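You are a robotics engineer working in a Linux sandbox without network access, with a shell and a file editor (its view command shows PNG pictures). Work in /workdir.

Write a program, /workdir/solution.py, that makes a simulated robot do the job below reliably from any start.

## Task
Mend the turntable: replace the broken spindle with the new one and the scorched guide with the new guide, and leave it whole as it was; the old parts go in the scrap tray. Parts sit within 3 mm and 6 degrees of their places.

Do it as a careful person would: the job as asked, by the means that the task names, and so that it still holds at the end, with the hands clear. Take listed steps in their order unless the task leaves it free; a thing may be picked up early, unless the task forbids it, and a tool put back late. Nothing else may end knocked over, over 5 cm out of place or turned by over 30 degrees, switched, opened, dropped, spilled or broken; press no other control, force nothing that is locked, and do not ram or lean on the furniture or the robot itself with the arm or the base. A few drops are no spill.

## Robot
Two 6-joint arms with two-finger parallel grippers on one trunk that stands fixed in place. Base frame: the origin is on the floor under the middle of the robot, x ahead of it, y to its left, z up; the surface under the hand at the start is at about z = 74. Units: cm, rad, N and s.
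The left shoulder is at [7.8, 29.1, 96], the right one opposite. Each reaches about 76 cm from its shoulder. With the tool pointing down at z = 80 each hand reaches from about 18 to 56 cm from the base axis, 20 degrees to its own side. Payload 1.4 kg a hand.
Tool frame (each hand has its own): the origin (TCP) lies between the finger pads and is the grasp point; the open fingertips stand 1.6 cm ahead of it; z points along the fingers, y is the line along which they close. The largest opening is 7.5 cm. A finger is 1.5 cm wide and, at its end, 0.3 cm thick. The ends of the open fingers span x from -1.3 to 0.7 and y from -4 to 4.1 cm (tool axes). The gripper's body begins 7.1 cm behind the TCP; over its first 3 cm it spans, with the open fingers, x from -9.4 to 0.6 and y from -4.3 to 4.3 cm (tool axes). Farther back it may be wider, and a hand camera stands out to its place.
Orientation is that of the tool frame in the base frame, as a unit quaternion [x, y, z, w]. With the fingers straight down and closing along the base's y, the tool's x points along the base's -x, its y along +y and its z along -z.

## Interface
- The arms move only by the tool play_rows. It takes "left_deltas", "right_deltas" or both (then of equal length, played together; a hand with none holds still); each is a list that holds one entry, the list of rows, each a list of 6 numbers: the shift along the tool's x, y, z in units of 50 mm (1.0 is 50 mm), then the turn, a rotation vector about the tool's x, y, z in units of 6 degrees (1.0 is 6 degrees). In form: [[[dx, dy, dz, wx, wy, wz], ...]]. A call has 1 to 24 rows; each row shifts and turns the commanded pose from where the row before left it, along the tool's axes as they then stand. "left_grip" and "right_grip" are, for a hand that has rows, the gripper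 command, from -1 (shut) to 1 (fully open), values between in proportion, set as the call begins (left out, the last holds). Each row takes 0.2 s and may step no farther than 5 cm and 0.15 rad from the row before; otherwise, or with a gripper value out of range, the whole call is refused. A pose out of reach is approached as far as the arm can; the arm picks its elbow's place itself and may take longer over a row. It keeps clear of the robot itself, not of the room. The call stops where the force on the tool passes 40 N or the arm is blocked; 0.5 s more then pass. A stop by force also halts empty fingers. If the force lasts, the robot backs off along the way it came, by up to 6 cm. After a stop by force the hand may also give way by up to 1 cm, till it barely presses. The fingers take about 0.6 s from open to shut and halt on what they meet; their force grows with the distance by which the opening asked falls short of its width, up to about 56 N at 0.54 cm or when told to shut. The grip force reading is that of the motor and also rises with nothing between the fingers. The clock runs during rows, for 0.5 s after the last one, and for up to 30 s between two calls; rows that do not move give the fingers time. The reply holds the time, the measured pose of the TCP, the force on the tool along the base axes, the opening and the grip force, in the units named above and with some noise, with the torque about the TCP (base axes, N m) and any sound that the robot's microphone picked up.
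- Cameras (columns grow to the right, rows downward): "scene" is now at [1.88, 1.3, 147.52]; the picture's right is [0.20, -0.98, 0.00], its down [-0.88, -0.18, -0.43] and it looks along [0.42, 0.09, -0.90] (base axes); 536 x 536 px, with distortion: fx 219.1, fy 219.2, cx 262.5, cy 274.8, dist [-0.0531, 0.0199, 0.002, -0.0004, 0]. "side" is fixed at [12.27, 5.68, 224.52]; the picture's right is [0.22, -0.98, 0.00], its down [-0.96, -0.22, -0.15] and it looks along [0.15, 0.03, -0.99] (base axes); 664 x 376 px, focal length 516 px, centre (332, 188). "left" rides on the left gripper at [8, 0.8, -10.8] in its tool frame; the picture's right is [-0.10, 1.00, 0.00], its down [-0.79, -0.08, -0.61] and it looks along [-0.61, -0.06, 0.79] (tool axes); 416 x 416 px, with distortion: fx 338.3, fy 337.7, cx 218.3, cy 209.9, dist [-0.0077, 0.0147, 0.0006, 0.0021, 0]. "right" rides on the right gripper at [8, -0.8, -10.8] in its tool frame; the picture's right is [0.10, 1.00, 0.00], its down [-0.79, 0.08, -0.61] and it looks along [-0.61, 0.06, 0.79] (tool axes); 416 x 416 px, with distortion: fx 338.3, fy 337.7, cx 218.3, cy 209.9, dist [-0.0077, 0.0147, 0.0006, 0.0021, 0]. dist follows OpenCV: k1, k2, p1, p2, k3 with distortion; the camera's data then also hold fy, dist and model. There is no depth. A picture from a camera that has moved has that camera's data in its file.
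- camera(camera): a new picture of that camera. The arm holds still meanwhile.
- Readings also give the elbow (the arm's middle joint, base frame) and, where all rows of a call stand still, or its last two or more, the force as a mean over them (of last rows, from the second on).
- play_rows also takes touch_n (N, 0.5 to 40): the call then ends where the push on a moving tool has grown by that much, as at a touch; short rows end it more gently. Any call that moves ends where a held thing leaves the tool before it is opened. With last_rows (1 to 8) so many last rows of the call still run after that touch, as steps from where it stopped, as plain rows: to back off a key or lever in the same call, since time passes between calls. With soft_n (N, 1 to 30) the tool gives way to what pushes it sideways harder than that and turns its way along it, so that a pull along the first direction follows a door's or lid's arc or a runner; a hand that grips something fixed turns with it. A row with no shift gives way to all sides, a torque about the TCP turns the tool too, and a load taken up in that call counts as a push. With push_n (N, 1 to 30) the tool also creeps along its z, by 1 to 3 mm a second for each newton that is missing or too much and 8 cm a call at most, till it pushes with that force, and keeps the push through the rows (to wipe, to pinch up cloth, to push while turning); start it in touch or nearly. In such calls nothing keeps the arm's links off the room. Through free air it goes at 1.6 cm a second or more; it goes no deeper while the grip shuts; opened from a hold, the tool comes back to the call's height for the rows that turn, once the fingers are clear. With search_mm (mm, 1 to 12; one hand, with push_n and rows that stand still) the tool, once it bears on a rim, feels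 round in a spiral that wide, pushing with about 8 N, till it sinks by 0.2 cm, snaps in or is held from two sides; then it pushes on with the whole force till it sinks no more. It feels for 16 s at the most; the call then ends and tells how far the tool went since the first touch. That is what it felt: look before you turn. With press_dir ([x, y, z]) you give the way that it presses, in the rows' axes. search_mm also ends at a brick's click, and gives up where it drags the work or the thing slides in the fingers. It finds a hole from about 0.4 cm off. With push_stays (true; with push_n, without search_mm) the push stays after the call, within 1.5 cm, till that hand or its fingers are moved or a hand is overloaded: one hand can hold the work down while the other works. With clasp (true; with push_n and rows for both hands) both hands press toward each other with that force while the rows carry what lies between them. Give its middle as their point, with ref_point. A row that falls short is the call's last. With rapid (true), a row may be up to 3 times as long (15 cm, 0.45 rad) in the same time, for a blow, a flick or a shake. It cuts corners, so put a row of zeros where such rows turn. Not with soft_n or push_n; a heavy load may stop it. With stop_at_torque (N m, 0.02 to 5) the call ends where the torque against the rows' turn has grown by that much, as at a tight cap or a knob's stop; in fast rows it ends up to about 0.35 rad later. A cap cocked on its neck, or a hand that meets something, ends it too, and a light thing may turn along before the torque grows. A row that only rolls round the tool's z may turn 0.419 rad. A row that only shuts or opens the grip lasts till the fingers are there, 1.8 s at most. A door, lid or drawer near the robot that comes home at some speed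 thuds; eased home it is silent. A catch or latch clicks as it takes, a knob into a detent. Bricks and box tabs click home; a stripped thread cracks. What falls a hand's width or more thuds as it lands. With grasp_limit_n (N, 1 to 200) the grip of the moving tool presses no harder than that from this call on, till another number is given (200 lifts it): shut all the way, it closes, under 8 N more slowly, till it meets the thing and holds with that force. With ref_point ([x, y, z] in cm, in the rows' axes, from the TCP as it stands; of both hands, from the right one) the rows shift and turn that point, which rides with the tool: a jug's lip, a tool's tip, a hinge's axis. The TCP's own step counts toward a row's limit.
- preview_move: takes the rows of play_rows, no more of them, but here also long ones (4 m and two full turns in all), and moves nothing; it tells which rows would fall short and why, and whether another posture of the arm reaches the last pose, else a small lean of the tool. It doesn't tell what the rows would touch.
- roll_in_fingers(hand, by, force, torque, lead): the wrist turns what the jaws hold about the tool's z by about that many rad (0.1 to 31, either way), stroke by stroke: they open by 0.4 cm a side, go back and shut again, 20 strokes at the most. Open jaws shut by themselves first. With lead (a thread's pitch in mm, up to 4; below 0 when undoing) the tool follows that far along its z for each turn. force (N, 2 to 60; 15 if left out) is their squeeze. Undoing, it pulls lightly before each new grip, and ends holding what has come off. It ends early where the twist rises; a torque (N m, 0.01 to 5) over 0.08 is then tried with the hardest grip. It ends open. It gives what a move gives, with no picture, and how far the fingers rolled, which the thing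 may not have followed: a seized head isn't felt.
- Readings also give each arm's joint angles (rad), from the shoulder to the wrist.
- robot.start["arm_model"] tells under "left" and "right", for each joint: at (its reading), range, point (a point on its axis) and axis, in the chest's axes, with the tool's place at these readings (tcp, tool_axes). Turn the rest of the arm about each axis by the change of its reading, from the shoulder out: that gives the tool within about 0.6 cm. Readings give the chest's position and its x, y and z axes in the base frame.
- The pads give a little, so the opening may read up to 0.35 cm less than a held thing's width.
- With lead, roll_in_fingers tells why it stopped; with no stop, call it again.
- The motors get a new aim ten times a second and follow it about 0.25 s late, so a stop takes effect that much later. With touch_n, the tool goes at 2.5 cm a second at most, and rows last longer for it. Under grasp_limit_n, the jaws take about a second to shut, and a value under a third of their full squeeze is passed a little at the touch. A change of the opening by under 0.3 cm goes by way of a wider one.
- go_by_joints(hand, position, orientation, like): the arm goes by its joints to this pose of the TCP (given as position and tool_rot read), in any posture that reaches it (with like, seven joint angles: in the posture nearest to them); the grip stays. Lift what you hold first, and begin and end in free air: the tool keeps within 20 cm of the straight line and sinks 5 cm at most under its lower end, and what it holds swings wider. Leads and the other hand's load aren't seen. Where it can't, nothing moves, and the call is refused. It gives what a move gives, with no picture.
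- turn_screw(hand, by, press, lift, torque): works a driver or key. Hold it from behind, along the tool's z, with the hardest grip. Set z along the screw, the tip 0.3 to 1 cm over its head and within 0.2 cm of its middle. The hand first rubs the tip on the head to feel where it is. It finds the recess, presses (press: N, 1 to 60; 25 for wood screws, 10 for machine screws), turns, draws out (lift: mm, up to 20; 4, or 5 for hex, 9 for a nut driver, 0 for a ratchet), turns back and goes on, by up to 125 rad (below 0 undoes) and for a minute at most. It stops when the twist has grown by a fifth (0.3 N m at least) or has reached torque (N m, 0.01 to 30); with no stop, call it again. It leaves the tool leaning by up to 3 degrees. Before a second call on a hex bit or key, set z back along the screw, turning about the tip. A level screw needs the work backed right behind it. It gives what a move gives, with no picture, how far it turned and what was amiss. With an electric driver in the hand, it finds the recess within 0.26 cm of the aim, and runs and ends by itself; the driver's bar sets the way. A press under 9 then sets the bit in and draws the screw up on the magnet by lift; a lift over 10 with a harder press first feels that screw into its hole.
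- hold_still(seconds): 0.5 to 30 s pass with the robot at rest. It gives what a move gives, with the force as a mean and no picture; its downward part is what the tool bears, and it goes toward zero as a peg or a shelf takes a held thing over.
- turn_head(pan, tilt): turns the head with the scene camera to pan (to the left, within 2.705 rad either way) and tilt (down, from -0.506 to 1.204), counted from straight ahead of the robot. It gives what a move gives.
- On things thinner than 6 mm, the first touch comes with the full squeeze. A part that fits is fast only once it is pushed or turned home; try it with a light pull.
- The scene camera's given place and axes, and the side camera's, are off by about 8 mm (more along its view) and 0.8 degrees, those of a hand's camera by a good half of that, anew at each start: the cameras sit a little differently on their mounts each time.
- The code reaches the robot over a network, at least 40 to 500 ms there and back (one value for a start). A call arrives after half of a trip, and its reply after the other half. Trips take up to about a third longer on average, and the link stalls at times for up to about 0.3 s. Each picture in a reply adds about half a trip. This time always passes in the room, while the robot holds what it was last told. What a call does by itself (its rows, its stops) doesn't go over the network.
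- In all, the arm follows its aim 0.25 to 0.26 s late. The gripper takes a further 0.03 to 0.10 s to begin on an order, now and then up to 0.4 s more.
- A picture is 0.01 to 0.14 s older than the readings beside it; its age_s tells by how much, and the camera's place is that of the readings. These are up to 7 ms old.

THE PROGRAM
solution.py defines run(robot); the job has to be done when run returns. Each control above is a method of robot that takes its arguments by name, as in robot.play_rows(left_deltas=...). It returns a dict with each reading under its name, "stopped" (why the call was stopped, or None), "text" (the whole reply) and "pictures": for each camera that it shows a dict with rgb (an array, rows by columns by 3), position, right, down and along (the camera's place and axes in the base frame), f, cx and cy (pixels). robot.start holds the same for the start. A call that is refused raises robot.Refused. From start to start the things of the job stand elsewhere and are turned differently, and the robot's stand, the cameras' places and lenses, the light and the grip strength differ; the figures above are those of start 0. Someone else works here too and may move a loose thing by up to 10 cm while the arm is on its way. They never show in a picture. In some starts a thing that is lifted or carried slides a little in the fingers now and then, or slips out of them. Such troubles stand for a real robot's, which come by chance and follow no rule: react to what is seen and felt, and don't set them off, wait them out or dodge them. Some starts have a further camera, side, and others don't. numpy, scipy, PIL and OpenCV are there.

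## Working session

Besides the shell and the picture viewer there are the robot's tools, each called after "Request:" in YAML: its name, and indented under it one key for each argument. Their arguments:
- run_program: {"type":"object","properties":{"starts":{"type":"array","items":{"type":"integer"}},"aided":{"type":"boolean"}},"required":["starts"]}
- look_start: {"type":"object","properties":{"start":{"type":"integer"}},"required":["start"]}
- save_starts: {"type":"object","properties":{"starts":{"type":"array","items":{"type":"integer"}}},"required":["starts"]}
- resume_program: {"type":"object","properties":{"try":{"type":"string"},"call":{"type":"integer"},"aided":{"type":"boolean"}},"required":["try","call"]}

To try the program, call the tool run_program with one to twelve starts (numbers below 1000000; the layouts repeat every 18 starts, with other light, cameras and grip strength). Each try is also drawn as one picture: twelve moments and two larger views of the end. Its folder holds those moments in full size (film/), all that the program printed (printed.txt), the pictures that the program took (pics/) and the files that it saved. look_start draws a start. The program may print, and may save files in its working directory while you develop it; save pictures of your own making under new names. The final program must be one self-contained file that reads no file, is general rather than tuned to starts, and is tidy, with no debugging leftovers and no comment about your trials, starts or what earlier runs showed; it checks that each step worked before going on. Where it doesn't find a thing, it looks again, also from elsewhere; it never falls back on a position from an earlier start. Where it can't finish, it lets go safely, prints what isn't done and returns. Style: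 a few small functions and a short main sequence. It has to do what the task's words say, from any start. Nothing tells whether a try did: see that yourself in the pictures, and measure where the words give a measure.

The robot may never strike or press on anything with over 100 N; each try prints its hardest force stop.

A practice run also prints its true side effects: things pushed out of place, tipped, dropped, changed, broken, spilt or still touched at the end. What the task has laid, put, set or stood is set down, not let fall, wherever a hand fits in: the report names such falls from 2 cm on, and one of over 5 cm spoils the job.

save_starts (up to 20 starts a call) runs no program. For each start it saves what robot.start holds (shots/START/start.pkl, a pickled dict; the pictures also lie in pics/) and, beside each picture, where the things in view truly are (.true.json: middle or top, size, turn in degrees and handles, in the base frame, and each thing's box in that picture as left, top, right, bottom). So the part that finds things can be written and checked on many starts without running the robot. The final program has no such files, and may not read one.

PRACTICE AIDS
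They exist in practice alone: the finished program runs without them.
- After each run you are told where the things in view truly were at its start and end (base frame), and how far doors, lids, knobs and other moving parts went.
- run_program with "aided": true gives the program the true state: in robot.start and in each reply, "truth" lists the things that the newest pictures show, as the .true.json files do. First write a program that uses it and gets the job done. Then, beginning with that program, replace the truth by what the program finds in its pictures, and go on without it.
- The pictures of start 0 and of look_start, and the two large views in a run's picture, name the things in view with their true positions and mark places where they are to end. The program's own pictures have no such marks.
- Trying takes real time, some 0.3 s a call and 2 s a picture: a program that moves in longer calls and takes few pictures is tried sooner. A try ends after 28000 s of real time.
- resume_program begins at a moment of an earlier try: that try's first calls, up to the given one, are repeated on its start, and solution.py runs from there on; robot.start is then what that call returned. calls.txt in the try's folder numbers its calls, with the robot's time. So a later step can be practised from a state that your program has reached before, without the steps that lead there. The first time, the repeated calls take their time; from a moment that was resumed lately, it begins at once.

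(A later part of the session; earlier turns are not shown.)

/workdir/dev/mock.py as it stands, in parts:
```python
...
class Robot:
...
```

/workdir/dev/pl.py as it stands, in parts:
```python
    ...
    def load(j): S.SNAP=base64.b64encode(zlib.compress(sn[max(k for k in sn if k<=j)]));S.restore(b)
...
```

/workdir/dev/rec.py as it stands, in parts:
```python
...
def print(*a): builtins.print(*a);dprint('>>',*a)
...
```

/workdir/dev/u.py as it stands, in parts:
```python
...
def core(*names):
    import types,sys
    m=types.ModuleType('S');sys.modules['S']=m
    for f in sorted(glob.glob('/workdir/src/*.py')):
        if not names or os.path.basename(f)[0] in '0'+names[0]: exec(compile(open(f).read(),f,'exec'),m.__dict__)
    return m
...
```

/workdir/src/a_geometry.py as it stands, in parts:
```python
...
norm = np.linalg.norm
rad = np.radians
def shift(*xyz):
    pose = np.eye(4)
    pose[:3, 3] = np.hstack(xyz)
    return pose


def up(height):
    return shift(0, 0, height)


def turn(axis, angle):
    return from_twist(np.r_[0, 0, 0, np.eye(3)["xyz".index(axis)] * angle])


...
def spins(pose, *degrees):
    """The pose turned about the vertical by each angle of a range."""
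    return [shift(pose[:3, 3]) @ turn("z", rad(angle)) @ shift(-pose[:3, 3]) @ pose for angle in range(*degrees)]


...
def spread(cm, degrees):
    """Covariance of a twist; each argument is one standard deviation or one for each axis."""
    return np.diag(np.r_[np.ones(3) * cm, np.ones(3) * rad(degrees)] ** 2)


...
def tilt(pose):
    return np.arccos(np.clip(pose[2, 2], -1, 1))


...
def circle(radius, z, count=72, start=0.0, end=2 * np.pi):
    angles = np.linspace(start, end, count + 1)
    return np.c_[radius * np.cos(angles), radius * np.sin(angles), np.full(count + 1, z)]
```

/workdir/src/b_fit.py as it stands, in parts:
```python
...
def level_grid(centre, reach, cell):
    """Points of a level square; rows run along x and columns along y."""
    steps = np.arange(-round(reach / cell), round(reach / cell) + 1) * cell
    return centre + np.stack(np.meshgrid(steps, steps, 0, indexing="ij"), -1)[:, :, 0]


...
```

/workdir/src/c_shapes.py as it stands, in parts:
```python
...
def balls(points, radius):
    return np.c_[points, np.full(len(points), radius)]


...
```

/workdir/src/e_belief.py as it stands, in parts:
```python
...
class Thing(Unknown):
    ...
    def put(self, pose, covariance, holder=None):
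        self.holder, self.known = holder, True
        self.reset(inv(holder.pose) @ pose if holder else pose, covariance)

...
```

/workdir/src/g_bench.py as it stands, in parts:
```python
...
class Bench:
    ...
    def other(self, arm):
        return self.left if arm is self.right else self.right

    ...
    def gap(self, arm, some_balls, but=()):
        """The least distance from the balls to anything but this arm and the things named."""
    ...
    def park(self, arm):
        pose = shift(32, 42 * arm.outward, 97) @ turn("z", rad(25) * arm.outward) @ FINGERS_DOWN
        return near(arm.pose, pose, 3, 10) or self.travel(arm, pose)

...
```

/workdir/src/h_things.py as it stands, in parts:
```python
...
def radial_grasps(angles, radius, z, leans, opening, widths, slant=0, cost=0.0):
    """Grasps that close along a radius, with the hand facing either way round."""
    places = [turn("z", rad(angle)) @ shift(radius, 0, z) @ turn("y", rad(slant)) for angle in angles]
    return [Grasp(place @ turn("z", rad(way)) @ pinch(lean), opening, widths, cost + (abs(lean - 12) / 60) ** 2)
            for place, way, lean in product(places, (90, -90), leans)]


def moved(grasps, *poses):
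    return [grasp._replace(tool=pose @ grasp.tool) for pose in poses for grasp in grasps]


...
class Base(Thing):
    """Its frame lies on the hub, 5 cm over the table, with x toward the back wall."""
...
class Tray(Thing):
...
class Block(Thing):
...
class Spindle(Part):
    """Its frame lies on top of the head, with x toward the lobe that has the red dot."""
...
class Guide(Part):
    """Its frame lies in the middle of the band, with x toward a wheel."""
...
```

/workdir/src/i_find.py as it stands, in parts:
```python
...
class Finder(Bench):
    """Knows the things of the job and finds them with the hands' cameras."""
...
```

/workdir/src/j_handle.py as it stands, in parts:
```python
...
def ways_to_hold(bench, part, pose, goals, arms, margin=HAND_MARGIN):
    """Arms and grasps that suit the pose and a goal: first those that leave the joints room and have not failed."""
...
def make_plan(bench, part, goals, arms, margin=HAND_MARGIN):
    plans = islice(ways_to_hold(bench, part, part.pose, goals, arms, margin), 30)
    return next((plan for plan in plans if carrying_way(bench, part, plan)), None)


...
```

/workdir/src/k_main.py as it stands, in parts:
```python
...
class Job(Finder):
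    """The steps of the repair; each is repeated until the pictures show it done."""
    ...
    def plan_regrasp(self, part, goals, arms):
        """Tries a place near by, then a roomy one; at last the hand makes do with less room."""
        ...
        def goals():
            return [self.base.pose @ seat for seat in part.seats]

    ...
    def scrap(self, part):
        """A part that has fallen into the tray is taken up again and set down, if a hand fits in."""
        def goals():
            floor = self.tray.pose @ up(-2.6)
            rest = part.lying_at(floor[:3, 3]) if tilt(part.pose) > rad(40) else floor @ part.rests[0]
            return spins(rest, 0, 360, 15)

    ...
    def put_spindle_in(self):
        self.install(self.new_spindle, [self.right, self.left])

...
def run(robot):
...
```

View /workdir/v/a.png

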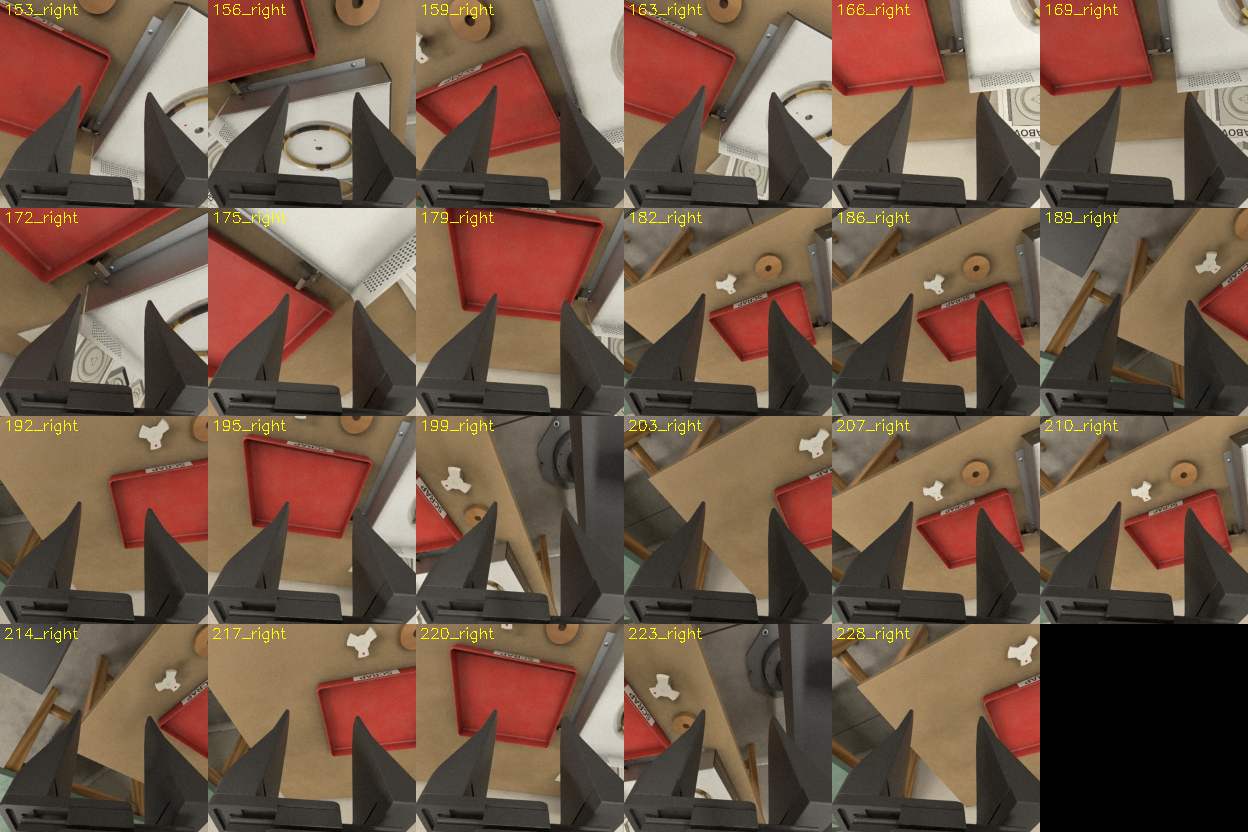

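```bash
cd /workdir/dev && cat mock.py; echo ------; cat zd.py; echo; echo ------; grep -l "mock" *.py; cat ../src/c_shapes.py | sed -n 1,86p; python -c "import mujoco" ; python -c "import pybullet"; nproc
```

```text
import os;os.environ['OMP_NUM_THREADS']=os.environ['OPENBLAS_NUM_THREADS']='1'
from u import *
import sys,time,traceback
S=core();rad=np.radians;OUT=[]
S.print=lambda *a:OUT.append('   >> '+' '.join(map(str,a)))
S.FRICTION=S.PLAY=np.zeros(6);S.STIFFNESS=S.STIFFNESS*1e3
class Robot:
    Refused=KeyError
    def __init__(s,st):
        s.start=load(st);s.T={h:toolT(s.start,h) for h in('left','right')};s.w={'left':7.5,'right':7.5};s.n=s.p=s.rows=0
        s.M={h:inv(s.T[h])@camT(s.start['pictures'][h]) for h in s.T}
    def play_rows(s,**k):
        h='left' if 'left_deltas' in k else 'right';s.n+=1
        for r in k[h+'_deltas'][0]: s.T[h]=s.T[h]@S.from_twist(np.r_[np.array(r[:3])*5,np.array(r[3:])*rad(6)]);s.rows+=1
        if h+'_grip' in k: s.w[h]=(k[h+'_grip']+1)*3.75 if k[h+'_grip']>-1 else s.shut
        return {'stopped':None,'text':'',h+'_position':s.T[h][:3,3],h+'_tool_rot':Rot.from_matrix(s.T[h][:3,:3]).as_quat(),h+'_grip_width':s.w[h],'heard':'snap',h+'_gripper_force':30,h+'_joint angles':np.insert(S.joint_angles(S.shift(-S.SHOULDERS[h])@s.T[h])*([-1,1,1,1,-1,-1] if h=='left' else 1)+[0,0,0,0,np.pi/2,0],2,0)}
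    def camera(s,camera):
        C=s.T[camera]@s.M[camera];s.p+=1
        return {'pictures':{camera:dict(s.start['pictures'][camera],position=C[:3,3],right=C[:3,0],down=C[:3,1],along=C[:3,2])}}
def inview(p,x): return S.sample(p.free,p.locate(x[None,None]))[0,0]>.5
def see(self,p,t): return t.known
def spot(self,p,t,c,reach,*a):
    P=self.T[t.name]
    if inview(p,P[:3,3]) and abs(P[:2,3]-c[:2]).max()<reach: t.put(P,S.spread(.1,1));return True
    return False
def free_place(self,arm,part,middle,wish):
    radius=part.radius+1.8
    g=S.level_grid(np.r_[middle[:2],74],36,1.).reshape(-1,3);h=self.base.point
    g=g[(g[:,0]>h[0]-20+radius)&(abs(g[:,1]-h[1])<70-radius)]
    return next(x for x in sorted(g,key=lambda x:np.linalg.norm(x[:2]-wish[:2])) if self.gap(arm,S.balls(np.concatenate([S.circle(r,1,36) for r in np.linspace(0,radius,6)])+x,0),[self.other(arm),part])>.9)
S.Finder.see,S.Finder.spot,S.Finder.free_place=see,spot,free_place;S.observe=lambda *a:True
def sighting(self,p,t):
    if t is self.platter: e=S.apply(inv(self.base.pose),p.camera.point);OUT.append('eye %.0f tan %.2f d %.0f'%(np.degrees(S.heading(-e)),np.linalg.norm(e[:2])/e[2],np.linalg.norm(e)))
    return t.pose
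S.Finder.sighting=sighting
for c in (S.Spindle,S.BrokenSpindle,S.Platter): c.orient=lambda s,p:True
_ti=S.Transfer.__init__
def ti(self,b,part,plan):
    _ti(self,b,part,plan);a=plan.arm;a.robot.shut=np.mean(plan.grasp.widths);g=plan.grasp.tool
    f=lambda P:'%.2f/%.0f'%(a.room(P@g),180-np.degrees(S.tilt(P@g)))
    OUT.append('%s:%s o%.0f %s %s'%(''.join(w[0] for w in part.name.split()),a.side[0],plan.grasp.opening,f(part.pose),f(plan.goal)))
S.Transfer.__init__=ti
_ph=S.Transfer.post_helper
def ph(self):
    _ph(self);h=self.helper;p=self.part
    if h in self.watchers:
        eye=h.camera.point;OUT[-1]+=' v%d'%(S.faces(h,self.bench.base.point,p.distance+4)*S.in_sight(eye,S.apply(self.goal,p.rim(S.apply(inv(self.goal),eye))),self.bench.arm_balls(self.arm,self.goal@self.grasp.tool,S.hand_balls(0))))
S.Transfer.post_helper=ph
def go(st,change=None):
    OUT.clear();r=Robot(st);t={}
    for s in ALL:
        if s%18==st%18: t.update(truth(s))
    h=np.array(t['glass platter']['centre']);B=S.shift(h[0],h[1],79)
    P=lambda n,z:S.shift(*t[n]['centre'][:2],z)@S.turn('z',rad(t[n]['yaw']))
    T={'base':B,'scrap tray':B@S.shift(6.5,-32,-2),'drilled block':B@S.shift(-11.5,-25,-3.4),'new guide':P('new guide',74.7),'new spindle':P('new spindle',76.78),'scorched guide':B@S.up(.35)@S.turn('z',rad(-40))}
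    if st%18==10: T['new spindle']=S.shift(29.61,-14.31,75.95);T['new spindle'][:3,:3]=Rot.from_matrix([[-.11,.54,-.84],[-.9,-.41,-.15],[-.42,.73,.53]]).as_matrix()
    if st%18 in (10,17,2): T['drilled block']=S.shift(*{10:(36.2,-15.4),17:(28.6,-14.9),2:(38.1,-22.5)}[st%18],75.6)
    if change: change(T)
    S.Job.T=T;t0=time.time()
    try: S.run(r)
    except S.GiveUp as e: OUT.append('GIVEUP %s'%e)
    except Exception: OUT[:]=['CRASH '+traceback.format_exc()[-900:]]
    return '%d %.0fs calls %d pics %d rows %d | '%(st,time.time()-t0,r.n,r.p,r.rows)+' | '.join(OUT)
if __name__=='__main__':
    from multiprocessing import Pool
    for o in Pool(2).imap(go,[int(a) for a in sys.argv[1:]] or range(1,19)): 
        print(o[:1000 if 'CRASH' in o else 380],flush=True)
        if 'CRASH' in o: break
------
_carry=Transfer.carry;DROP={'rng':None,'n':{}}
CH={'glass platter':0.6,'new spindle':0.8,'new guide':0.4,'scorched guide':0.3,'broken spindle':0.3}
def carry_(self,pose):
    arm,part=self.arm,self.part
    if DROP['rng'] is None: DROP['rng']=np.random.default_rng(int(arm.robot.start['pictures']['left']['rgb'].astype(int).sum()))
    rng=DROP["rng"];key=part.name
    if SNAP: return _carry(self,pose)
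    if not DROP['n'].get(key) and rng.random()<CH[key]:
        DROP['n'][key]=1;way=self.bench.route(arm,arm.pose,pose@inv(part.local))
        if way:
            path=arm.path([arm.pose,*way],1.5)
            if key=='glass platter':
                d=np.array([norm(((q@part.local)[:3,3]-self.bench.base.point)[:2]) for q in path]);k=abs(d-rng.uniform(2,30)).argmin()
            else: k=rng.integers(len(path))
            arm.move(*path[:k+1],step=2);dprint('>> DEVDROP',part.name,part.point)
            arm.grip(min(7.4,arm.opening+2.5));arm.load=NO_LOAD;arm.trim=self.free_trim;arm.move(arm.pose@up(-1.5));arm.grip(0);self.check()
    _carry(self,pose)
Transfer.carry=carry_

------
# ---------------------------------------------------------------- shapes

TABLE_Z = 74.0
FINGER_OUTLINE = np.array([[0.69, 2.16, -4.7], [0.69, 0.75, -1.32], [0.68, 0.27, 1.39], [0.66, 0.01, 1.38],
                           [-0.39, 0.0, 1.38], [-1.69, 0.01, 0.01], [-3.06, 0.1, -1.54]])
FINGER_HULLS = (np.r_[FINGER_OUTLINE[1:6], [[0.7, 0, -1.3]]],
                np.array([[0.7, 0.75, -1.3], [0.7, 0, -1.3], [-1.7, 0, 0], [0.7, 2.6, -5.6], [0.7, 2.6, -7.5],
                          [0.7, 0, -7.5], [-6, 0.1, -4.3], [-9, 0.3, -7.5]]))
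PALM_HULL = np.array([[x, y, z] for x in (-9.4, 1.0) for y in (-9, 9) for z in (-6.3, -10)])


def finger_outline(opening):
    path = FINGER_OUTLINE + [0, opening / 2, 0]
    return joined(outline(path[::-1], BRIGHT, 0.12), outline(path * [1, -1, 1], BRIGHT, 0.12))


def prism(points, depth):
    return np.r_[points, points - depth * UP]


def three(piece):
    return [apply(turn("z", rad(angle)), piece) for angle in (0, 120, 240)]


def blank(mask, picture, points, margin=3):
    """Clears the part of the mask that the hull of the points (camera frame) covers."""
    hull = cv2.convexHull(np.round(picture.pixels(points)).astype(np.int32))
    cv2.fillConvexPoly(mask, hull, 0)
    cv2.polylines(mask, [hull], True, 0, 2 * margin + 1)


def blank_hand(mask, picture, tool, opening, margin=3):
    blank(mask, picture, apply(tool, PALM_HULL), margin)
    blank_fingers(mask, picture, tool, opening, margin)


def blank_fingers(mask, picture, tool, opening, margin):
    for hull in FINGER_HULLS:
        for side in (1, -1):
            blank(mask, picture, apply(tool, (hull + [0, opening / 2, 0]) * [1, side, 1]), margin)


# ---------------------------------------------------------------- solids

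Solid = namedtuple("Solid", "middle half rounding")


def box(x, y, z):
    return Solid(np.mean([x, y, z], 1), np.ptp([x, y, z], 1) / 2, 0.0)


def cylinder(radius, z):
    return box((0, 0), (0, 0), z)._replace(rounding=radius)


def distances(solids, points):
    """From each point to the nearest of the solids."""
    middles, halves, roundings = map(np.array, zip(*solids))
    x, y, z = (np.abs(points[:, None] - middles) - halves).transpose(2, 0, 1)
    level = np.hypot(np.maximum(x, 0), np.maximum(y, 0)) + np.minimum(np.maximum(x, y), 0) - roundings
    return (np.hypot(np.maximum(level, 0), np.maximum(z, 0)) + np.minimum(np.maximum(level, z), 0)).min(1)


def corners(solid):
    ways = circle(1, 0, 24, 0.1, 0.1 + 2 * np.pi)
    return prism(solid.middle + np.sign(ways + UP) * solid.half + solid.rounding * ways, 2 * solid.half[2])


def balls(points, radius):
    return np.c_[points, np.full(len(points), radius)]


def placed(pose, some_balls):
    return np.c_[apply(pose, some_balls[:, :3]), some_balls[:, 3]]


def clearance(some_balls, other_balls):
    return (cdist(some_balls[:, :3], other_balls[:, :3]) - some_balls[:, 3:] - other_balls[:, 3]).min()


def in_sight(eye, points, some_balls):
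    """How many of the points no ball hides from the eye."""
    rays, centres = points - eye, some_balls[:, :3] - eye
    shares = np.clip(rays @ centres.T / (rays ** 2).sum(1, keepdims=True), 0, 1)
    return (norm(centres - shares[..., None] * rays[:, None], axis=2) > some_balls[:, 3]).all(1).sum()

2Traceback (most recent call last):
  File "<string>", line 1, in <module>
    import pybullet
ModuleNotFoundError: No module named 'pybullet'
```

```bash
cd /workdir/dev && cat u.py | head -30; cat > drops.py <<'EOF'
"""rest poses of a dropped spindle in a toy model built from the program's own shapes (base frame, cm)"""
from u import *
import mujoco,pickle
S=core();rng=np.random.default_rng(0)
def geom(s,off=(0,0,0)):
    m=(s.middle+off)/100
    if s.rounding: return '<geom type="cylinder" size="%f %f" pos="%f %f %f"/>'%(s.rounding/100,s.half[2]/100,*m)
    return '<geom type="box" size="%f %f %f" pos="%f %f %f"/>'%(*(s.half/100),*m)
fix=[geom(s) for s in S.Base.solids[:9]]+[geom(s,(6.5,-32,-2)) for s in S.Tray.solids]+[geom(s,(-11.5,-25,-3.4)) for s in S.Block.solids]
mesh=lambda n,p:'<mesh name="%s" vertex="%s"/>'%(n,' '.join('%.5f'%v for v in (p/100).ravel()))
ass=[mesh('s%d'%i,p) for i,p in enumerate(S.Spindle.pieces)]+[mesh('g%d'%i,p+[0,0,.35]) for i,p in enumerate(S.Guide.band)]
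fix+=['<geom type="mesh" mesh="g%d"/>'%i for i in range(len(S.Guide.band))]
xml='<mujoco><option timestep="0.001"/><default><geom friction="0.6 0.005 0.0001" solref="0.004 0.6"/></default><asset>%s</asset><worldbody><geom type="plane" size="2 2 1" pos="0 0 -0.05"/>%s<body><freejoint/>%s</body></worldbody></mujoco>'%(''.join(ass),''.join(fix),''.join('<geom type="mesh" mesh="s%d"/>'%i for i in range(5)))
m=mujoco.MjModel.from_xml_string(xml);d=mujoco.MjData(m);out=[]
for kind,(a,b) in {'old':((0,0,5),(6.5,-32,2)),'new':((-14,-30,2),(0,0,5))}.items():
    for i in range(150):
        s=rng.uniform(.1,.9);p=np.array(a)+s*np.subtract(b,a)+rng.normal(0,[2,0,0]);p[2]=rng.uniform(5,7)
        mujoco.mj_resetData(m,d);d.qpos[:3]=p/100;q=(Rot.from_rotvec(rng.normal(0,.25,3))*Rot.from_euler('z',rng.uniform(0,7))).as_quat();d.qpos[3:]=q[[3,0,1,2]]
        v=np.subtract(b,a);d.qvel[:3]=.08*v/np.linalg.norm(v);d.qvel[3:]=rng.normal(0,4,3)
        mujoco.mj_step(m,d,2500)
        P=np.eye(4);P[:3,3]=d.qpos[:3]*100;P[:3,:3]=Rot.from_quat(d.qpos[[4,5,6,3]]).as_matrix();out.append((kind,P))
pickle.dump(out,open('drops.pkl','wb'))
from collections import Counter
def zone(P):
    x,y,z=P[:3,3]
    return 'base' if z>-.3 and abs(y)<16 and abs(x)<16 else 'tray' if x>-5 and y<-19.5 else 'gap' if x>-7 and y>-20 else 'table'
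print(sorted(Counter((k,zone(P),int(round(np.degrees(S.tilt(P))/20)*20)) for k,P in out).items()))
EOF
time python drops.py
```

```text
import numpy as np, cv2, json, pickle, glob, os
from scipy.spatial.transform import Rotation as Rot
np.set_printoptions(precision=3,suppress=True,linewidth=170)
def load(s): return pickle.load(open(f'/workdir/shots/{s}/start.pkl','rb'))
def truth(s):
    seen={}
    for f in glob.glob(f'/workdir/shots/{s}/pics/*.true.json'):
        for t in json.load(open(f))['things']: seen[t['name']]=t
    return seen
def T(R,p):
    M=np.eye(4);M[:3,:3]=R;M[:3,3]=p;return M
def toolT(d,h): return T(Rot.from_quat(d[h+'_tool_rot']).as_matrix(),d[h+'_position'])
def camT(p):
    R=np.array([p['right'],p['down'],p['along']]).T
    return T(Rot.from_matrix(R).as_matrix(),p['position'])
def proj(p,X,C=None):
    C=camT(p) if C is None else C
    Y=(np.atleast_2d(X)-C[:3,3])@C[:3,:3]
    x,y=Y[:,0]/Y[:,2],Y[:,1]/Y[:,2]
    k1,k2,p1,p2,k3=p.get('dist',[0]*5)
    r=x*x+y*y;g=1+k1*r+k2*r*r+k3*r**3
    return np.c_[p['f']*(x*g+2*p1*x*y+p2*(r+2*x*x))+p['cx'],p.get('fy',p['f'])*(y*g+p1*(r+2*y*y)+2*p2*x*y)+p['cy']]
inv=np.linalg.inv
def sheet(ims,n,name,scale=1):
    ims=[cv2.resize(i,None,fx=scale,fy=scale,interpolation=cv2.INTER_CUBIC if scale>1 else cv2.INTER_AREA) if scale!=1 else i for i in ims]
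    h=max(i.shape[0] for i in ims);w=max(i.shape[1] for i in ims)
    rows=(len(ims)+n-1)//n
    o=np.zeros((rows*h,n*w,3),np.uint8)
    for k,i in enumerate(ims): o[k//n*h:k//n*h+i.shape[0],k%n*w:k%n*w+i.shape[1]]=i
    cv2.imwrite('/workdir/v/'+name+'.png',o)
[(('new', 'base', 0), 2), (('new', 'base', 40), 16), (('new', 'base', 60), 47), (('new', 'base', 160), 1), (('new', 'base', 180), 1), (('new', 'gap', 40), 1), (('new', 'gap', 60), 5), (('new', 'gap', 120), 3), (('new', 'gap', 140), 4), (('new', 'gap', 180), 1), (('new', 'table', 0), 2), (('new', 'table', 40), 6), (('new', 'table', 60), 33), (('new', 'table', 80), 1), (('new', 'table', 120), 4), (('new', 'table', 140), 2), (('new', 'table', 160), 1), (('new', 'table', 180), 20), (('old', 'base', 0), 4), (('old', 'base', 40), 10), (('old', 'base', 60), 39), (('old', 'base', 80), 2), (('old', 'gap', 20), 1), (('old', 'gap', 40), 11), (('old', 'gap', 60), 7), (('old', 'gap', 80), 1), (('old', 'gap', 100), 1), (('old', 'gap', 120), 5), (('old', 'gap', 140), 3), (('old', 'tray', 40), 12), (('old', 'tray', 60), 45), (('old', 'tray', 140), 1), (('old', 'tray', 180), 8)]
real	0m7.092s
user	0m7.098s
sys	0m0.052s
```

```bash
cd /workdir/dev && cat > dp.py <<'EOF'
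"""can a plan be made for each dropped spindle? usage: dp.py [fails]"""
from mock import *
from collections import Counter
D=pickle.load(open('drops.pkl','rb'))
def zone(P):
    x,y,z=P[:3,3]
    return 'base' if z>-.3 and abs(y)<16 and abs(x)<16 else 'tray' if x>-5 and y<-19.5 else 'gap' if x>-7 and y>-20 else 'table'
def fp(self,arm,part,middle,wish,spare=1.8):
    radius=part.radius+spare
    g=S.level_grid(np.r_[middle[:2],74],36,2.).reshape(-1,3);h=self.base.point
    g=g[(g[:,0]>h[0]-20+radius)&(abs(g[:,1]-h[1])<70-radius)]
    return next(x for x in sorted(g,key=lambda x:np.linalg.norm(x[:2]-wish[:2])) if self.gap(arm,S.balls(np.concatenate([S.circle(r,1,36) for r in np.linspace(0,radius,6)])+x,0),[self.other(arm),part])>.9)
S.Finder.free_place=fp
HUBS=[(48,-7),(33,-2),(43,-2),(43,13),(38,-7),(43,-7),(48,13),(43,8),(43,3),(48,3),(38,13)]
def scene(i):
    kind,P=D[i];b=S.Job(Robot(0));B=S.shift(*HUBS[i%11],79);d=S.spread(.1,1)
    b.base.put(B,d);b.tray.put(B@S.shift(6.5,-32,-2),d);b.block.put(B@S.shift(-11.5,-25,-3.4),d);b.old_guide.put(B@S.up(.35)@S.turn('z',rad(-40)),d)
    b.park(b.left);b.park(b.right)
    part=b.old_spindle if kind=='old' else b.new_spindle;part.put(B@P,d)
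    return b,part,kind,P
def one(i):
    b,part,kind,P=scene(i);res={}
    def bring(part,arrived,goals,arms,fitting=False):
        poses=goals();plan=S.make_plan(b,part,poses,arms);res['how']='direct'
        if not plan:
            try: plan=b.plan_regrasp(part,poses,arms);res['how']='stop'
            except S.GiveUp: res['how']='FAIL'
        res['o']=plan and plan.grasp.opening
    b.bring=bring;t=time.time()
    b.scrap(part) if kind=='old' else b.put_spindle_in()
    return i,kind,zone(P),res['how'],res['o'],time.time()-t
if __name__=='__main__':
    from multiprocessing import Pool
    ids=pickle.load(open('fails.pkl','rb')) if len(sys.argv)>1 else [i for i,(k,P) in enumerate(D) if zone(P)!='tray' or i%4==0]
    R=Pool(2).map(one,ids,1)
    print(sorted(Counter(r[1:4] for r in R).items()));print(Counter(r[4] for r in R),'max t %.0f'%max(r[5] for r in R))
    F=[r[0] for r in R if r[3]=='FAIL']
    if len(sys.argv)==1: pickle.dump(F,open('fails.pkl','wb'))
    for i in F: P=D[i][1];print(i,D[i][0],HUBS[i%11],P[:3,3].round(1),'axis',P[:3,2].round(1))
EOF
time python dp.py
```

```text
multiprocessing.pool.RemoteTraceback: 
"""
Traceback (most recent call last):
  File "/workdir/dev/dp.py", line 22, in one
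    b,part,kind,P=scene(i);res={}
                  ~~~~~^^^
  File "/workdir/dev/dp.py", line 18, in scene
    b.park(b.left);b.park(b.right)
    ~~~~~~^^^^^^^^
  File "/workdir/src/g_bench.py", line 115, in park
    return near(arm.pose, pose, 3, 10) or self.travel(arm, pose)
                                          ~~~~~~~~~~~^^^^^^^^^^^
  File "/workdir/src/g_bench.py", line 94, in travel
    return way is not None and arm.move(*way, step=step)
                               ~~~~~~~~^^^^^^^^^^^^^^^^^
  File "/workdir/src/f_arm.py", line 176, in move
    done = self.play(rows, **options)
  File "/workdir/src/f_arm.py", line 136, in play
    if all(self.call(rows[first:first + 24], **options) for first in range(0, len(rows), 24)):
       ~~~^^^^^^^^^^^^^^^^^^^^^^^^^^^^^^^^^^^^^^^^^^^^^^^^^^^^^^^^^^^^^^^^^^^^^^^^^^^^^^^^^^^
  File "/workdir/src/f_arm.py", line 136, in <genexpr>
    if all(self.call(rows[first:first + 24], **options) for first in range(0, len(rows), 24)):
           ~~~~~~~~~^^^^^^^^^^^^^^^^^^^^^^^^^^^^^^^^^^^
  File "/workdir/src/f_arm.py", line 131, in call
    self.note(reply)
    ~~~~~~~~~^^^^^^^
  File "/workdir/src/f_arm.py", line 73, in note
    self.last_sound = (reply["t"], sound)
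                       ~~~~~^^^^^
KeyError: 't'
"""

The above exception was the direct cause of the following exception:

Traceback (most recent call last):
  File "/workdir/dev/dp.py", line 35, in <module>
    R=Pool(2).map(one,ids,1)
KeyError: 't'

real	0m12.185s
user	0m23.298s
sys	0m0.378s
```

```bash
cd /workdir/dev && sed -i "s/return {'stopped':None,'text':'',/return {'t':s.n,'stopped':None,'text':'',/" mock.py && time python dp.py 2>&1 | tail -60
```

```text
Still running in the background as job /tmp/bash_jobs.1000/a68e9452ca27 (pid 18935).
```

```bash
cd /workdir/dev; cat /tmp/bash_jobs.1000/a68e9452ca27/stdout; ps aux | grep dp.py | head -4 | cut -c1-100; timeout 200 python - <<'EOF'
import cProfile,pstats
from dp import *
cProfile.run('print(one(1))','/tmp/p');pstats.Stats('/tmp/p').sort_stats('cumtime').print_stats(14)
EOF
```

```text
agent    19417  0.0  0.0   4320  2672 ?        S    13:59   0:00 grep dp.py
(1, 'old', 'tray', 'direct', 5.6, 0.38534045219421387)
Wed Dec 23 13:59:55 2026    /tmp/p

         1121486 function calls (1121477 primitive calls) in 0.910 seconds

   Ordered by: cumulative time
   List reduced from 291 to 14 due to restriction <14>

   ncalls  tottime  percall  cumtime  percall filename:lineno(function)
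        1    0.000    0.000    0.910    0.910 {built-in method builtins.exec}
        1    0.000    0.000    0.910    0.910 <string>:1(<module>)
        1    0.000    0.000    0.910    0.910 /workdir/dev/dp.py:21(one)
        1    0.000    0.000    0.524    0.524 /workdir/dev/dp.py:15(scene)
        2    0.000    0.000    0.470    0.235 /workdir/src/g_bench.py:113(park)
        2    0.000    0.000    0.463    0.231 /workdir/src/g_bench.py:92(travel)
        1    0.000    0.000    0.385    0.385 /workdir/src/k_main.py:78(scrap)
        1    0.000    0.000    0.385    0.385 /workdir/dev/dp.py:23(bring)
        1    0.000    0.000    0.384    0.384 /workdir/src/j_handle.py:73(make_plan)
        1    0.003    0.003    0.365    0.365 /workdir/src/j_handle.py:57(ways_to_hold)
        3    0.000    0.000    0.359    0.120 /workdir/src/g_bench.py:68(route)
     1631    0.007    0.000    0.274    0.000 /workdir/src/f_arm.py:109(room)
       11    0.000    0.000    0.249    0.023 {built-in method builtins.all}
       87    0.000    0.000    0.247    0.003 /workdir/src/g_bench.py:79(<genexpr>)
```

```bash
kill -- -$(cat /tmp/bash_jobs.1000/a68e9452ca27/pid); cd /workdir/dev && cat > dq.py <<'EOF'
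"""first question only: is there any grasp with room at the dropped pose?"""
from dp import *
def one(i):
    b,part,kind,P=scene(i);t=time.time()
    n=[len(list(S.ways_to_hold(b,part,part.pose,[part.pose],[b.right,b.left],m))) for m in (1.3,.65)]
    return i,kind,zone(P),'ok' if n[0] else 'tight' if n[1] else 'FAIL',time.time()-t
if __name__=='__main__':
    from multiprocessing import Pool
    R=Pool(2).map(one,range(len(D)),1)
    print(sorted(Counter(r[1:4] for r in R).items()))
    F=[r[0] for r in R if r[3]=='FAIL' and r[2]!='tray'];pickle.dump(F,open('fails.pkl','wb'))
    for i in F: P=D[i][1];print(i,D[i][0],HUBS[i%11],P[:3,3].round(1),'axis',P[:3,2].round(1))
EOF
time timeout 550 python dq.py
```

```text
[(('new', 'base', 'ok'), 67), (('new', 'gap', 'FAIL'), 4), (('new', 'gap', 'ok'), 10), (('new', 'table', 'FAIL'), 29), (('new', 'table', 'ok'), 39), (('new', 'table', 'tight'), 1), (('old', 'base', 'FAIL'), 1), (('old', 'base', 'ok'), 54), (('old', 'gap', 'FAIL'), 22), (('old', 'gap', 'ok'), 7), (('old', 'tray', 'FAIL'), 8), (('old', 'tray', 'ok'), 58)]
2 old (43, -2) [  8.3 -16.9  -3.6] axis [-0.4  0.5 -0.8]
5 old (43, -7) [  0.3 -17.6  -2.7] axis [ 0.4 -0.8  0.4]
6 old (48, 13) [  4.9 -17.4  -2.7] axis [-0.6 -0.7  0.5]
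9 old (48, 3) [  4.5 -16.9  -2.7] axis [0.3 0.7 0.7]
16 old (43, -7) [  4.8 -16.9  -2.7] axis [0.3 0.7 0.7]
24 old (43, -2) [  7.3 -19.1  -3.1] axis [-0.1 -1.  -0.3]
40 old (43, 8) [  9.3 -17.   -2.7] axis [0.3 0.6 0.7]
42 old (48, 3) [  1.1 -17.5  -2.5] axis [-0.5 -0.6  0.6]
44 old (48, -7) [  9.  -18.   -2.9] axis [ 0.3 -0.8  0.4]
46 old (43, -2) [  3.9 -17.   -2.7] axis [-0.3  0.7  0.7]
47 old (43, 13) [  6.2 -18.3  -3. ] axis [ 0.  -0.7 -0.8]
64 old (48, 3) [  2.4 -18.4  -3.2] axis [-0.3 -0.8 -0.5]
65 old (38, 13) [  8.6 -17.4  -2.7] axis [-0.6 -0.6  0.5]
72 old (48, 13) [  5.1 -17.   -2.6] axis [0.3 0.6 0.8]
76 old (38, 13) [  2.1 -17.4  -2.8] axis [0.6 0.5 0.6]
83 old (48, 13) [ 5.9 -7.3  2.2] axis [ 0.8 -0.4  0.3]
90 old (43, -2) [  1.2 -17.3  -2.8] axis [-0.6  0.5  0.6]
101 old (43, -2) [  8.7 -16.7  -2.7] axis [0.1 0.7 0.7]
108 old (48, 3) [ -0.7 -17.4  -2.6] axis [-0.7 -0.7  0.2]
111 old (33, -2) [  6.3 -17.1  -2.7] axis [0.4 0.6 0.7]
131 old (38, 13) [  5.1 -18.3  -3.2] axis [-0.4 -0.7 -0.5]
133 old (33, -2) [  6.5 -16.7  -2.7] axis [-0.2  0.7  0.7]
148 old (43, -7) [  0.  -17.   -2.5] axis [-0.3  0.5  0.8]
155 new (33, -2) [ -5.7 -20.   -3.2] axis [ 0.9 -0.2 -0.4]
156 new (43, -2) [-11.5 -17.5  -2.8] axis [-0.7  0.3  0.6]
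158 new (38, -7) [ -6.9 -23.8  -2.4] axis [0.7 0.7 0.2]
162 new (43, 3) [ -8.3 -17.6  -2.7] axis [-0.6 -0.7  0.5]
164 new (38, 13) [ -8.7 -19.3  -3. ] axis [-0.8  0.3  0.6]
168 new (43, 13) [ -8.5 -20.6  -3. ] axis [ 0.  -0.8  0.6]
169 new (38, -7) [ -7.8 -19.   -2.9] axis [ 0.1 -0.9  0.4]
171 new (48, 13) [ -7.7 -24.6  -2.7] axis [ 0.3 -0.6  0.7]
174 new (48, 3) [ -7.9 -30.4  -3. ] axis [ 0.2 -0.8  0.6]
183 new (43, 8) [ -7.  -17.3  -2.7] axis [ 0.6 -0.6  0.5]
184 new (43, 3) [ -4.3 -17.4  -2.7] axis [-0.5 -0.7  0.5]
187 new (48, -7) [ -6.6 -20.2  -3. ] axis [0.8 0.3 0.6]
199 new (33, -2) [-13.2 -21.   -4.1] axis [ 0.1 -0.4 -0.9]
208 new (38, 13) [-10.7 -29.4  -3. ] axis [ 0.7 -0.4  0.6]
210 new (33, -2) [ -9.5 -18.3  -2.8] axis [0.8 0.2 0.6]
213 new (38, -7) [ -8.5 -19.6  -3. ] axis [ 0.8 -0.1  0.6]
215 new (48, 13) [ -7.  -19.2  -3. ] axis [ 0.8 -0.2  0.6]
221 new (33, -2) [ -9.1 -21.7  -2.7] axis [-0.6  0.4  0.7]
238 new (43, 8) [ -7.2 -17.6  -2.7] axis [-0.7 -0.5  0.5]
240 new (48, 3) [ -7.  -22.2  -2.9] axis [-0.6  0.6  0.6]
243 new (33, -2) [-11.2 -17.6  -2.8] axis [0.6 0.5 0.6]
245 new (43, 13) [ -7.6 -19.5  -3. ] axis [0.4 0.7 0.6]
250 new (43, 3) [ -1.8 -17.   -2.7] axis [0.3 0.6 0.7]
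257 new (38, -7) [ -9.3 -20.4  -3. ] axis [ 0.4 -0.7  0.6]
258 new (43, -7) [-11.8 -18.7  -2.8] axis [-0.8  0.1  0.6]
259 new (48, 13) [ -8.1 -19.4  -3. ] axis [ 0.5 -0.6  0.6]
261 new (43, 3) [ -7.4 -20.4  -3. ] axis [0.5 0.6 0.6]
270 new (48, 13) [ -8.  -18.3  -2.9] axis [-0.4 -0.8  0.4]
274 new (38, 13) [-11.7 -19.4  -3. ] axis [-0.8  0.2  0.6]
281 new (48, 13) [ -2.1 -17.3  -2.7] axis [ 0.6 -0.6  0.5]
288 new (43, -2) [ -7.7 -20.2  -2.7] axis [0.3 0.7 0.7]
296 new (38, 13) [ -7.2 -21.6  -3. ] axis [ 0.5 -0.6  0.6]
298 new (33, -2) [-19.6 -18.6  -3. ] axis [-0.2  0.8  0.6]
real	1m5.022s
user	2m8.424s
sys	0m0.417s
```

```bash
cd /workdir/dev && cat > dr.py <<'EOF'
from dp import *
def lobe(slant,leans=range(-60,61,15),z=1.25): return S.moved(S.moved(S.radial_grasps([0],0.25,z,leans,2.2,(0.1,0.9),slant,0.8),S.turn('y',np.pi/2)),*S.spins(S.up(0),0,360,120))
def along(slant): return S.radial_grasps((0,120,240),0.62,-1.0,range(-18,43,12),5.6,(3.3,4.5),slant)
def across(slant): return S.moved(S.moved(S.radial_grasps([90],0,-1.0,range(-84,85,12),7.0,(4.6,5.5),slant),S.shift(-.4,0,0)),*S.spins(S.up(0),0,360,120))
FAM={'L0':lobe(0),'L+20':lobe(20),'L-20':lobe(-20),'L-40':lobe(-40),'A15':along(15)+along(-15),'X15':across(15)+across(-15)}
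def one(i):
    b,part,kind,P=scene(i);out=[]
    for n,g in FAM.items():
        part.grasps=g;out.append(sum(any(S.ways_to_hold(b,part,part.pose,[part.pose],[b.right,b.left],m)) for m in (1.3,.65)))
    return out
if __name__=='__main__':
    from multiprocessing import Pool
    F=pickle.load(open('fails.pkl','rb'));R=np.array(Pool(2).map(one,F,1))
    print(len(F),dict(zip(FAM,(R>0).sum(0))))
    for c in ([0],[0,2],[0,2,3],[0,1,2,3],[0,2,4],[0,2,5],[0,2,3,4],[0,2,3,4,5]): print([list(FAM)[k] for k in c],(R[:,c].max(1)>0).sum(),(R[:,c].max(1)>1).sum())
    for i,r in zip(F,R):
        if not r[[0,2]].any(): P=D[i][1];print(i,D[i][0],HUBS[i%11],P[:3,3].round(1),'axis',P[:3,2].round(1),r)
EOF
time timeout 550 python dr.py
```

```text
56 {'L0': np.int64(23), 'L+20': np.int64(14), 'L-20': np.int64(42), 'L-40': np.int64(47), 'A15': np.int64(12), 'X15': np.int64(4)}
['L0'] 23 19
['L0', 'L-20'] 43 42
['L0', 'L-20', 'L-40'] 48 48
['L0', 'L+20', 'L-20', 'L-40'] 50 50
['L0', 'L-20', 'A15'] 43 43
['L0', 'L-20', 'X15'] 44 44
['L0', 'L-20', 'L-40', 'A15'] 48 48
['L0', 'L-20', 'L-40', 'A15', 'X15'] 49 49
2 old (43, -2) [  8.3 -16.9  -3.6] axis [-0.4  0.5 -0.8] [0 0 0 0 0 0]
6 old (48, 13) [  4.9 -17.4  -2.7] axis [-0.6 -0.7  0.5] [0 0 0 2 0 0]
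42 old (48, 3) [  1.1 -17.5  -2.5] axis [-0.5 -0.6  0.6] [0 0 0 0 0 0]
47 old (43, 13) [  6.2 -18.3  -3. ] axis [ 0.  -0.7 -0.8] [0 0 0 0 0 0]
64 old (48, 3) [  2.4 -18.4  -3.2] axis [-0.3 -0.8 -0.5] [0 2 0 0 0 0]
65 old (38, 13) [  8.6 -17.4  -2.7] axis [-0.6 -0.6  0.5] [0 0 0 2 0 0]
72 old (48, 13) [  5.1 -17.   -2.6] axis [0.3 0.6 0.8] [0 0 0 2 0 0]
131 old (38, 13) [  5.1 -18.3  -3.2] axis [-0.4 -0.7 -0.5] [0 2 0 0 0 0]
148 old (43, -7) [  0.  -17.   -2.5] axis [-0.3  0.5  0.8] [0 0 0 0 0 2]
199 new (33, -2) [-13.2 -21.   -4.1] axis [ 0.1 -0.4 -0.9] [0 0 0 0 0 0]
210 new (33, -2) [ -9.5 -18.3  -2.8] axis [0.8 0.2 0.6] [0 0 0 2 0 0]
243 new (33, -2) [-11.2 -17.6  -2.8] axis [0.6 0.5 0.6] [0 0 0 2 0 0]
298 new (33, -2) [-19.6 -18.6  -3. ] axis [-0.2  0.8  0.6] [0 0 0 0 0 0]
real	0m15.509s
user	0m29.825s
sys	0m0.228s
```

```bash
cd /workdir/dev && cat > dr.py <<'EOF'
from dp import *
def lobe(slant,leans=range(-45,61,15)): return S.moved(S.moved(S.radial_grasps([0],0,-0.8,leans,2.8,(0.1,1.6),0,3),S.shift(2,0,-.25)@S.turn('y',rad(90+slant))),*S.spins(S.up(0),0,360,120))
def stem(a,slant=0): return S.moved(S.radial_grasps(a,0,1.0,range(-60,61,10),3.2,(0.9,1.6),slant),S.Spindle.on_head)
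FAM={'L0':lobe(0),'L+20':lobe(20),'L-20':lobe(-20),'L-40':lobe(-40),'L+40':lobe(40),'S':stem((0,60,120)),'L-30':lobe(-30),'L30':lobe(30)}
def one(i):
    b,part,kind,P=scene(i);out=[]
    for n,g in FAM.items():
        part.grasps=g;out.append(sum(any(S.ways_to_hold(b,part,part.pose,[part.pose],[b.right,b.left],m)) for m in (1.3,.65)))
    return out
if __name__=='__main__':
    from multiprocessing import Pool
    F=pickle.load(open('fails.pkl','rb'));R=np.array(Pool(2).map(one,F,1))
    print(len(F),dict(zip(FAM,(R>0).sum(0).tolist())))
    for c in ([0,2],[0,2,3],[0,1,2,3],[0,1,2,3,4],[0,1,2,3,4,5],[0,6,7]): print([list(FAM)[k] for k in c],(R[:,c].max(1)>0).sum(),(R[:,c].max(1)>1).sum())
    for i,r in zip(F,R):
        if not r[[0,2,3]].any(): P=D[i][1];print(i,D[i][0],HUBS[i%11],P[:3,3].round(1),'axis',P[:3,2].round(1),r)
EOF
time timeout 550 python dr.py
```

```text
56 {'L0': 19, 'L+20': 14, 'L-20': 28, 'L-40': 36, 'L+40': 5, 'S': 3, 'L-30': 32, 'L30': 10}
['L0', 'L-20'] 30 29
['L0', 'L-20', 'L-40'] 39 39
['L0', 'L+20', 'L-20', 'L-40'] 40 40
['L0', 'L+20', 'L-20', 'L-40', 'L+40'] 40 40
['L0', 'L+20', 'L-20', 'L-40', 'L+40', 'S'] 42 42
['L0', 'L-30', 'L30'] 35 34
2 old (43, -2) [  8.3 -16.9  -3.6] axis [-0.4  0.5 -0.8] [0 0 0 0 0 0 0 0]
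6 old (48, 13) [  4.9 -17.4  -2.7] axis [-0.6 -0.7  0.5] [0 0 0 0 0 0 0 0]
9 old (48, 3) [  4.5 -16.9  -2.7] axis [0.3 0.7 0.7] [0 0 0 0 0 0 0 0]
16 old (43, -7) [  4.8 -16.9  -2.7] axis [0.3 0.7 0.7] [0 0 0 0 0 0 0 0]
40 old (43, 8) [  9.3 -17.   -2.7] axis [0.3 0.6 0.7] [0 0 0 0 0 0 0 0]
42 old (48, 3) [  1.1 -17.5  -2.5] axis [-0.5 -0.6  0.6] [0 0 0 0 0 0 0 0]
47 old (43, 13) [  6.2 -18.3  -3. ] axis [ 0.  -0.7 -0.8] [0 0 0 0 0 2 0 0]
101 old (43, -2) [  8.7 -16.7  -2.7] axis [0.1 0.7 0.7] [0 0 0 0 0 0 0 0]
111 old (33, -2) [  6.3 -17.1  -2.7] axis [0.4 0.6 0.7] [0 0 0 0 0 0 0 0]
131 old (38, 13) [  5.1 -18.3  -3.2] axis [-0.4 -0.7 -0.5] [0 2 0 0 2 0 0 2]
133 old (33, -2) [  6.5 -16.7  -2.7] axis [-0.2  0.7  0.7] [0 0 0 0 0 0 0 0]
183 new (43, 8) [ -7.  -17.3  -2.7] axis [ 0.6 -0.6  0.5] [0 0 0 0 0 0 0 0]
184 new (43, 3) [ -4.3 -17.4  -2.7] axis [-0.5 -0.7  0.5] [0 0 0 0 0 0 0 0]
199 new (33, -2) [-13.2 -21.   -4.1] axis [ 0.1 -0.4 -0.9] [0 0 0 0 0 2 0 0]
250 new (43, 3) [ -1.8 -17.   -2.7] axis [0.3 0.6 0.7] [0 0 0 0 0 0 0 0]
281 new (48, 13) [ -2.1 -17.3  -2.7] axis [ 0.6 -0.6  0.5] [0 0 0 0 0 0 0 0]
298 new (33, -2) [-19.6 -18.6  -3. ] axis [-0.2  0.8  0.6] [0 0 0 0 0 0 0 0]
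real	0m14.458s
user	0m27.871s
sys	0m0.248s
```

```bash
cd /workdir/dev && cat > dr.py <<'EOF'
from dp import *
def lobe(slant,z,o=2.2,leans=range(-45,61,15)): return S.moved(S.moved(S.radial_grasps([0],0,z,leans,o,(0.1,1.6),0,3),S.shift(1.9,0,-.22)@S.turn('y',rad(90+slant))),*S.spins(S.up(0),0,360,120))
def stem(a,slant=0): return S.moved(S.radial_grasps(a,0,1.0,range(-60,61,10),3.2,(0.9,1.6),slant),S.Spindle.on_head)
FAM={'%d/%.2f'%(s,z):lobe(s,z) for z in (-.5,-.25) for s in (20,0,-20,-40)};FAM['S']=stem((0,60,120))
def one(i):
    b,part,kind,P=scene(i);out=[]
    for n,g in FAM.items():
        part.grasps=g;out.append(sum(any(S.ways_to_hold(b,part,part.pose,[part.pose],[b.right,b.left],m)) for m in (1.3,.65,.3)))
    return out
if __name__=='__main__':
    from multiprocessing import Pool
    F=pickle.load(open('fails.pkl','rb'));R=np.array(Pool(2).map(one,F,1))
    print(len(F),dict(zip(FAM,(R>1).sum(0).tolist())))
    for c in ([1,2],[1,2,3],[0,1,2,3],[0,1,2,3,8],[5,6],[4,5,6,7,8],range(9)): print(list(c),[int((R[:,list(c)].max(1)>k).sum()) for k in (2,1,0)])
    for i,r in zip(F,R):
        if r[[0,1,2,3,8]].max()<2: P=D[i][1];print(i,D[i][0],HUBS[i%11],P[:3,3].round(1),'axis',P[:3,2].round(1),r)
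EOF
time timeout 550 python dr.py
```

```text
56 {'20/-0.50': 15, '0/-0.50': 27, '-20/-0.50': 41, '-40/-0.50': 45, '20/-0.25': 14, '0/-0.25': 29, '-20/-0.25': 42, '-40/-0.25': 47, 'S': 3}
[1, 2] [0, 43, 44]
[1, 2, 3] [0, 48, 48]
[0, 1, 2, 3] [0, 49, 49]
[0, 1, 2, 3, 8] [0, 51, 51]
[5, 6] [0, 44, 45]
[4, 5, 6, 7, 8] [0, 52, 52]
[0, 1, 2, 3, 4, 5, 6, 7, 8] [0, 52, 52]
2 old (43, -2) [  8.3 -16.9  -3.6] axis [-0.4  0.5 -0.8] [0 0 0 0 0 0 0 0 0]
42 old (48, 3) [  1.1 -17.5  -2.5] axis [-0.5 -0.6  0.6] [0 0 0 0 0 0 0 0 0]
72 old (48, 13) [  5.1 -17.   -2.6] axis [0.3 0.6 0.8] [0 0 0 0 0 0 0 2 0]
148 old (43, -7) [  0.  -17.   -2.5] axis [-0.3  0.5  0.8] [0 0 0 0 0 0 0 0 0]
298 new (33, -2) [-19.6 -18.6  -3. ] axis [-0.2  0.8  0.6] [0 0 0 0 0 0 0 0 0]
real	0m19.818s
user	0m38.684s
sys	0m0.194s
```

```bash
cd /workdir && cmp solution.py dev/final_088.py && echo "solution == final_088"; cat src/*.py | cmp - dev/final_088.py && echo "src == final_088"; cd dev && (time timeout 560 python mock.py > o1.txt) 2>&1 | grep real; cut -c1-210 o1.txt
```

```text
solution == final_088
src == final_088
real	0m2.045s
1 1s calls 19 pics 9 rows 170 | CRASH le "/workdir/src/i_find.py", line 148, in require
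    if not self.find(thing, *where):
           ~~~~~~~~~^^^^^^^^^^^^^^^
  File "/workdir/src/i_find.py", line 142, in find
    if any(self.identify(picture, thing, place) for picture in pictures):
       ~~~^^^^^^^^^^^^^^^^^^^^^^^^^^^^^^^^^^^^^^^^^^^^^^^^^^^^^^^^^^^^^^
  File "/workdir/src/i_find.py", line 142, in <genexpr>
    if any(self.identify(picture, thing, place) for picture in pictures):
           ~~~~~~~~~~~~~^^^^^^^^^^^^^^^^^^^^^^^
  File "/workdir/src/i_find.py", line 127, in identify
    if match and (is_sure(match) and thing.orient(picture) or self.confirm(picture.camera.holder, thing)):
                  ~~~~~~~^^^^^^^
  File "/workdir/src/i_find.py", line 15, in is_sure
    return match.usual and match.fit.share > 0.85 and match.fit.count > 55
           ^^^^^^^^^^^
AttributeError: 'bool' object has no attribute 'usual'
```

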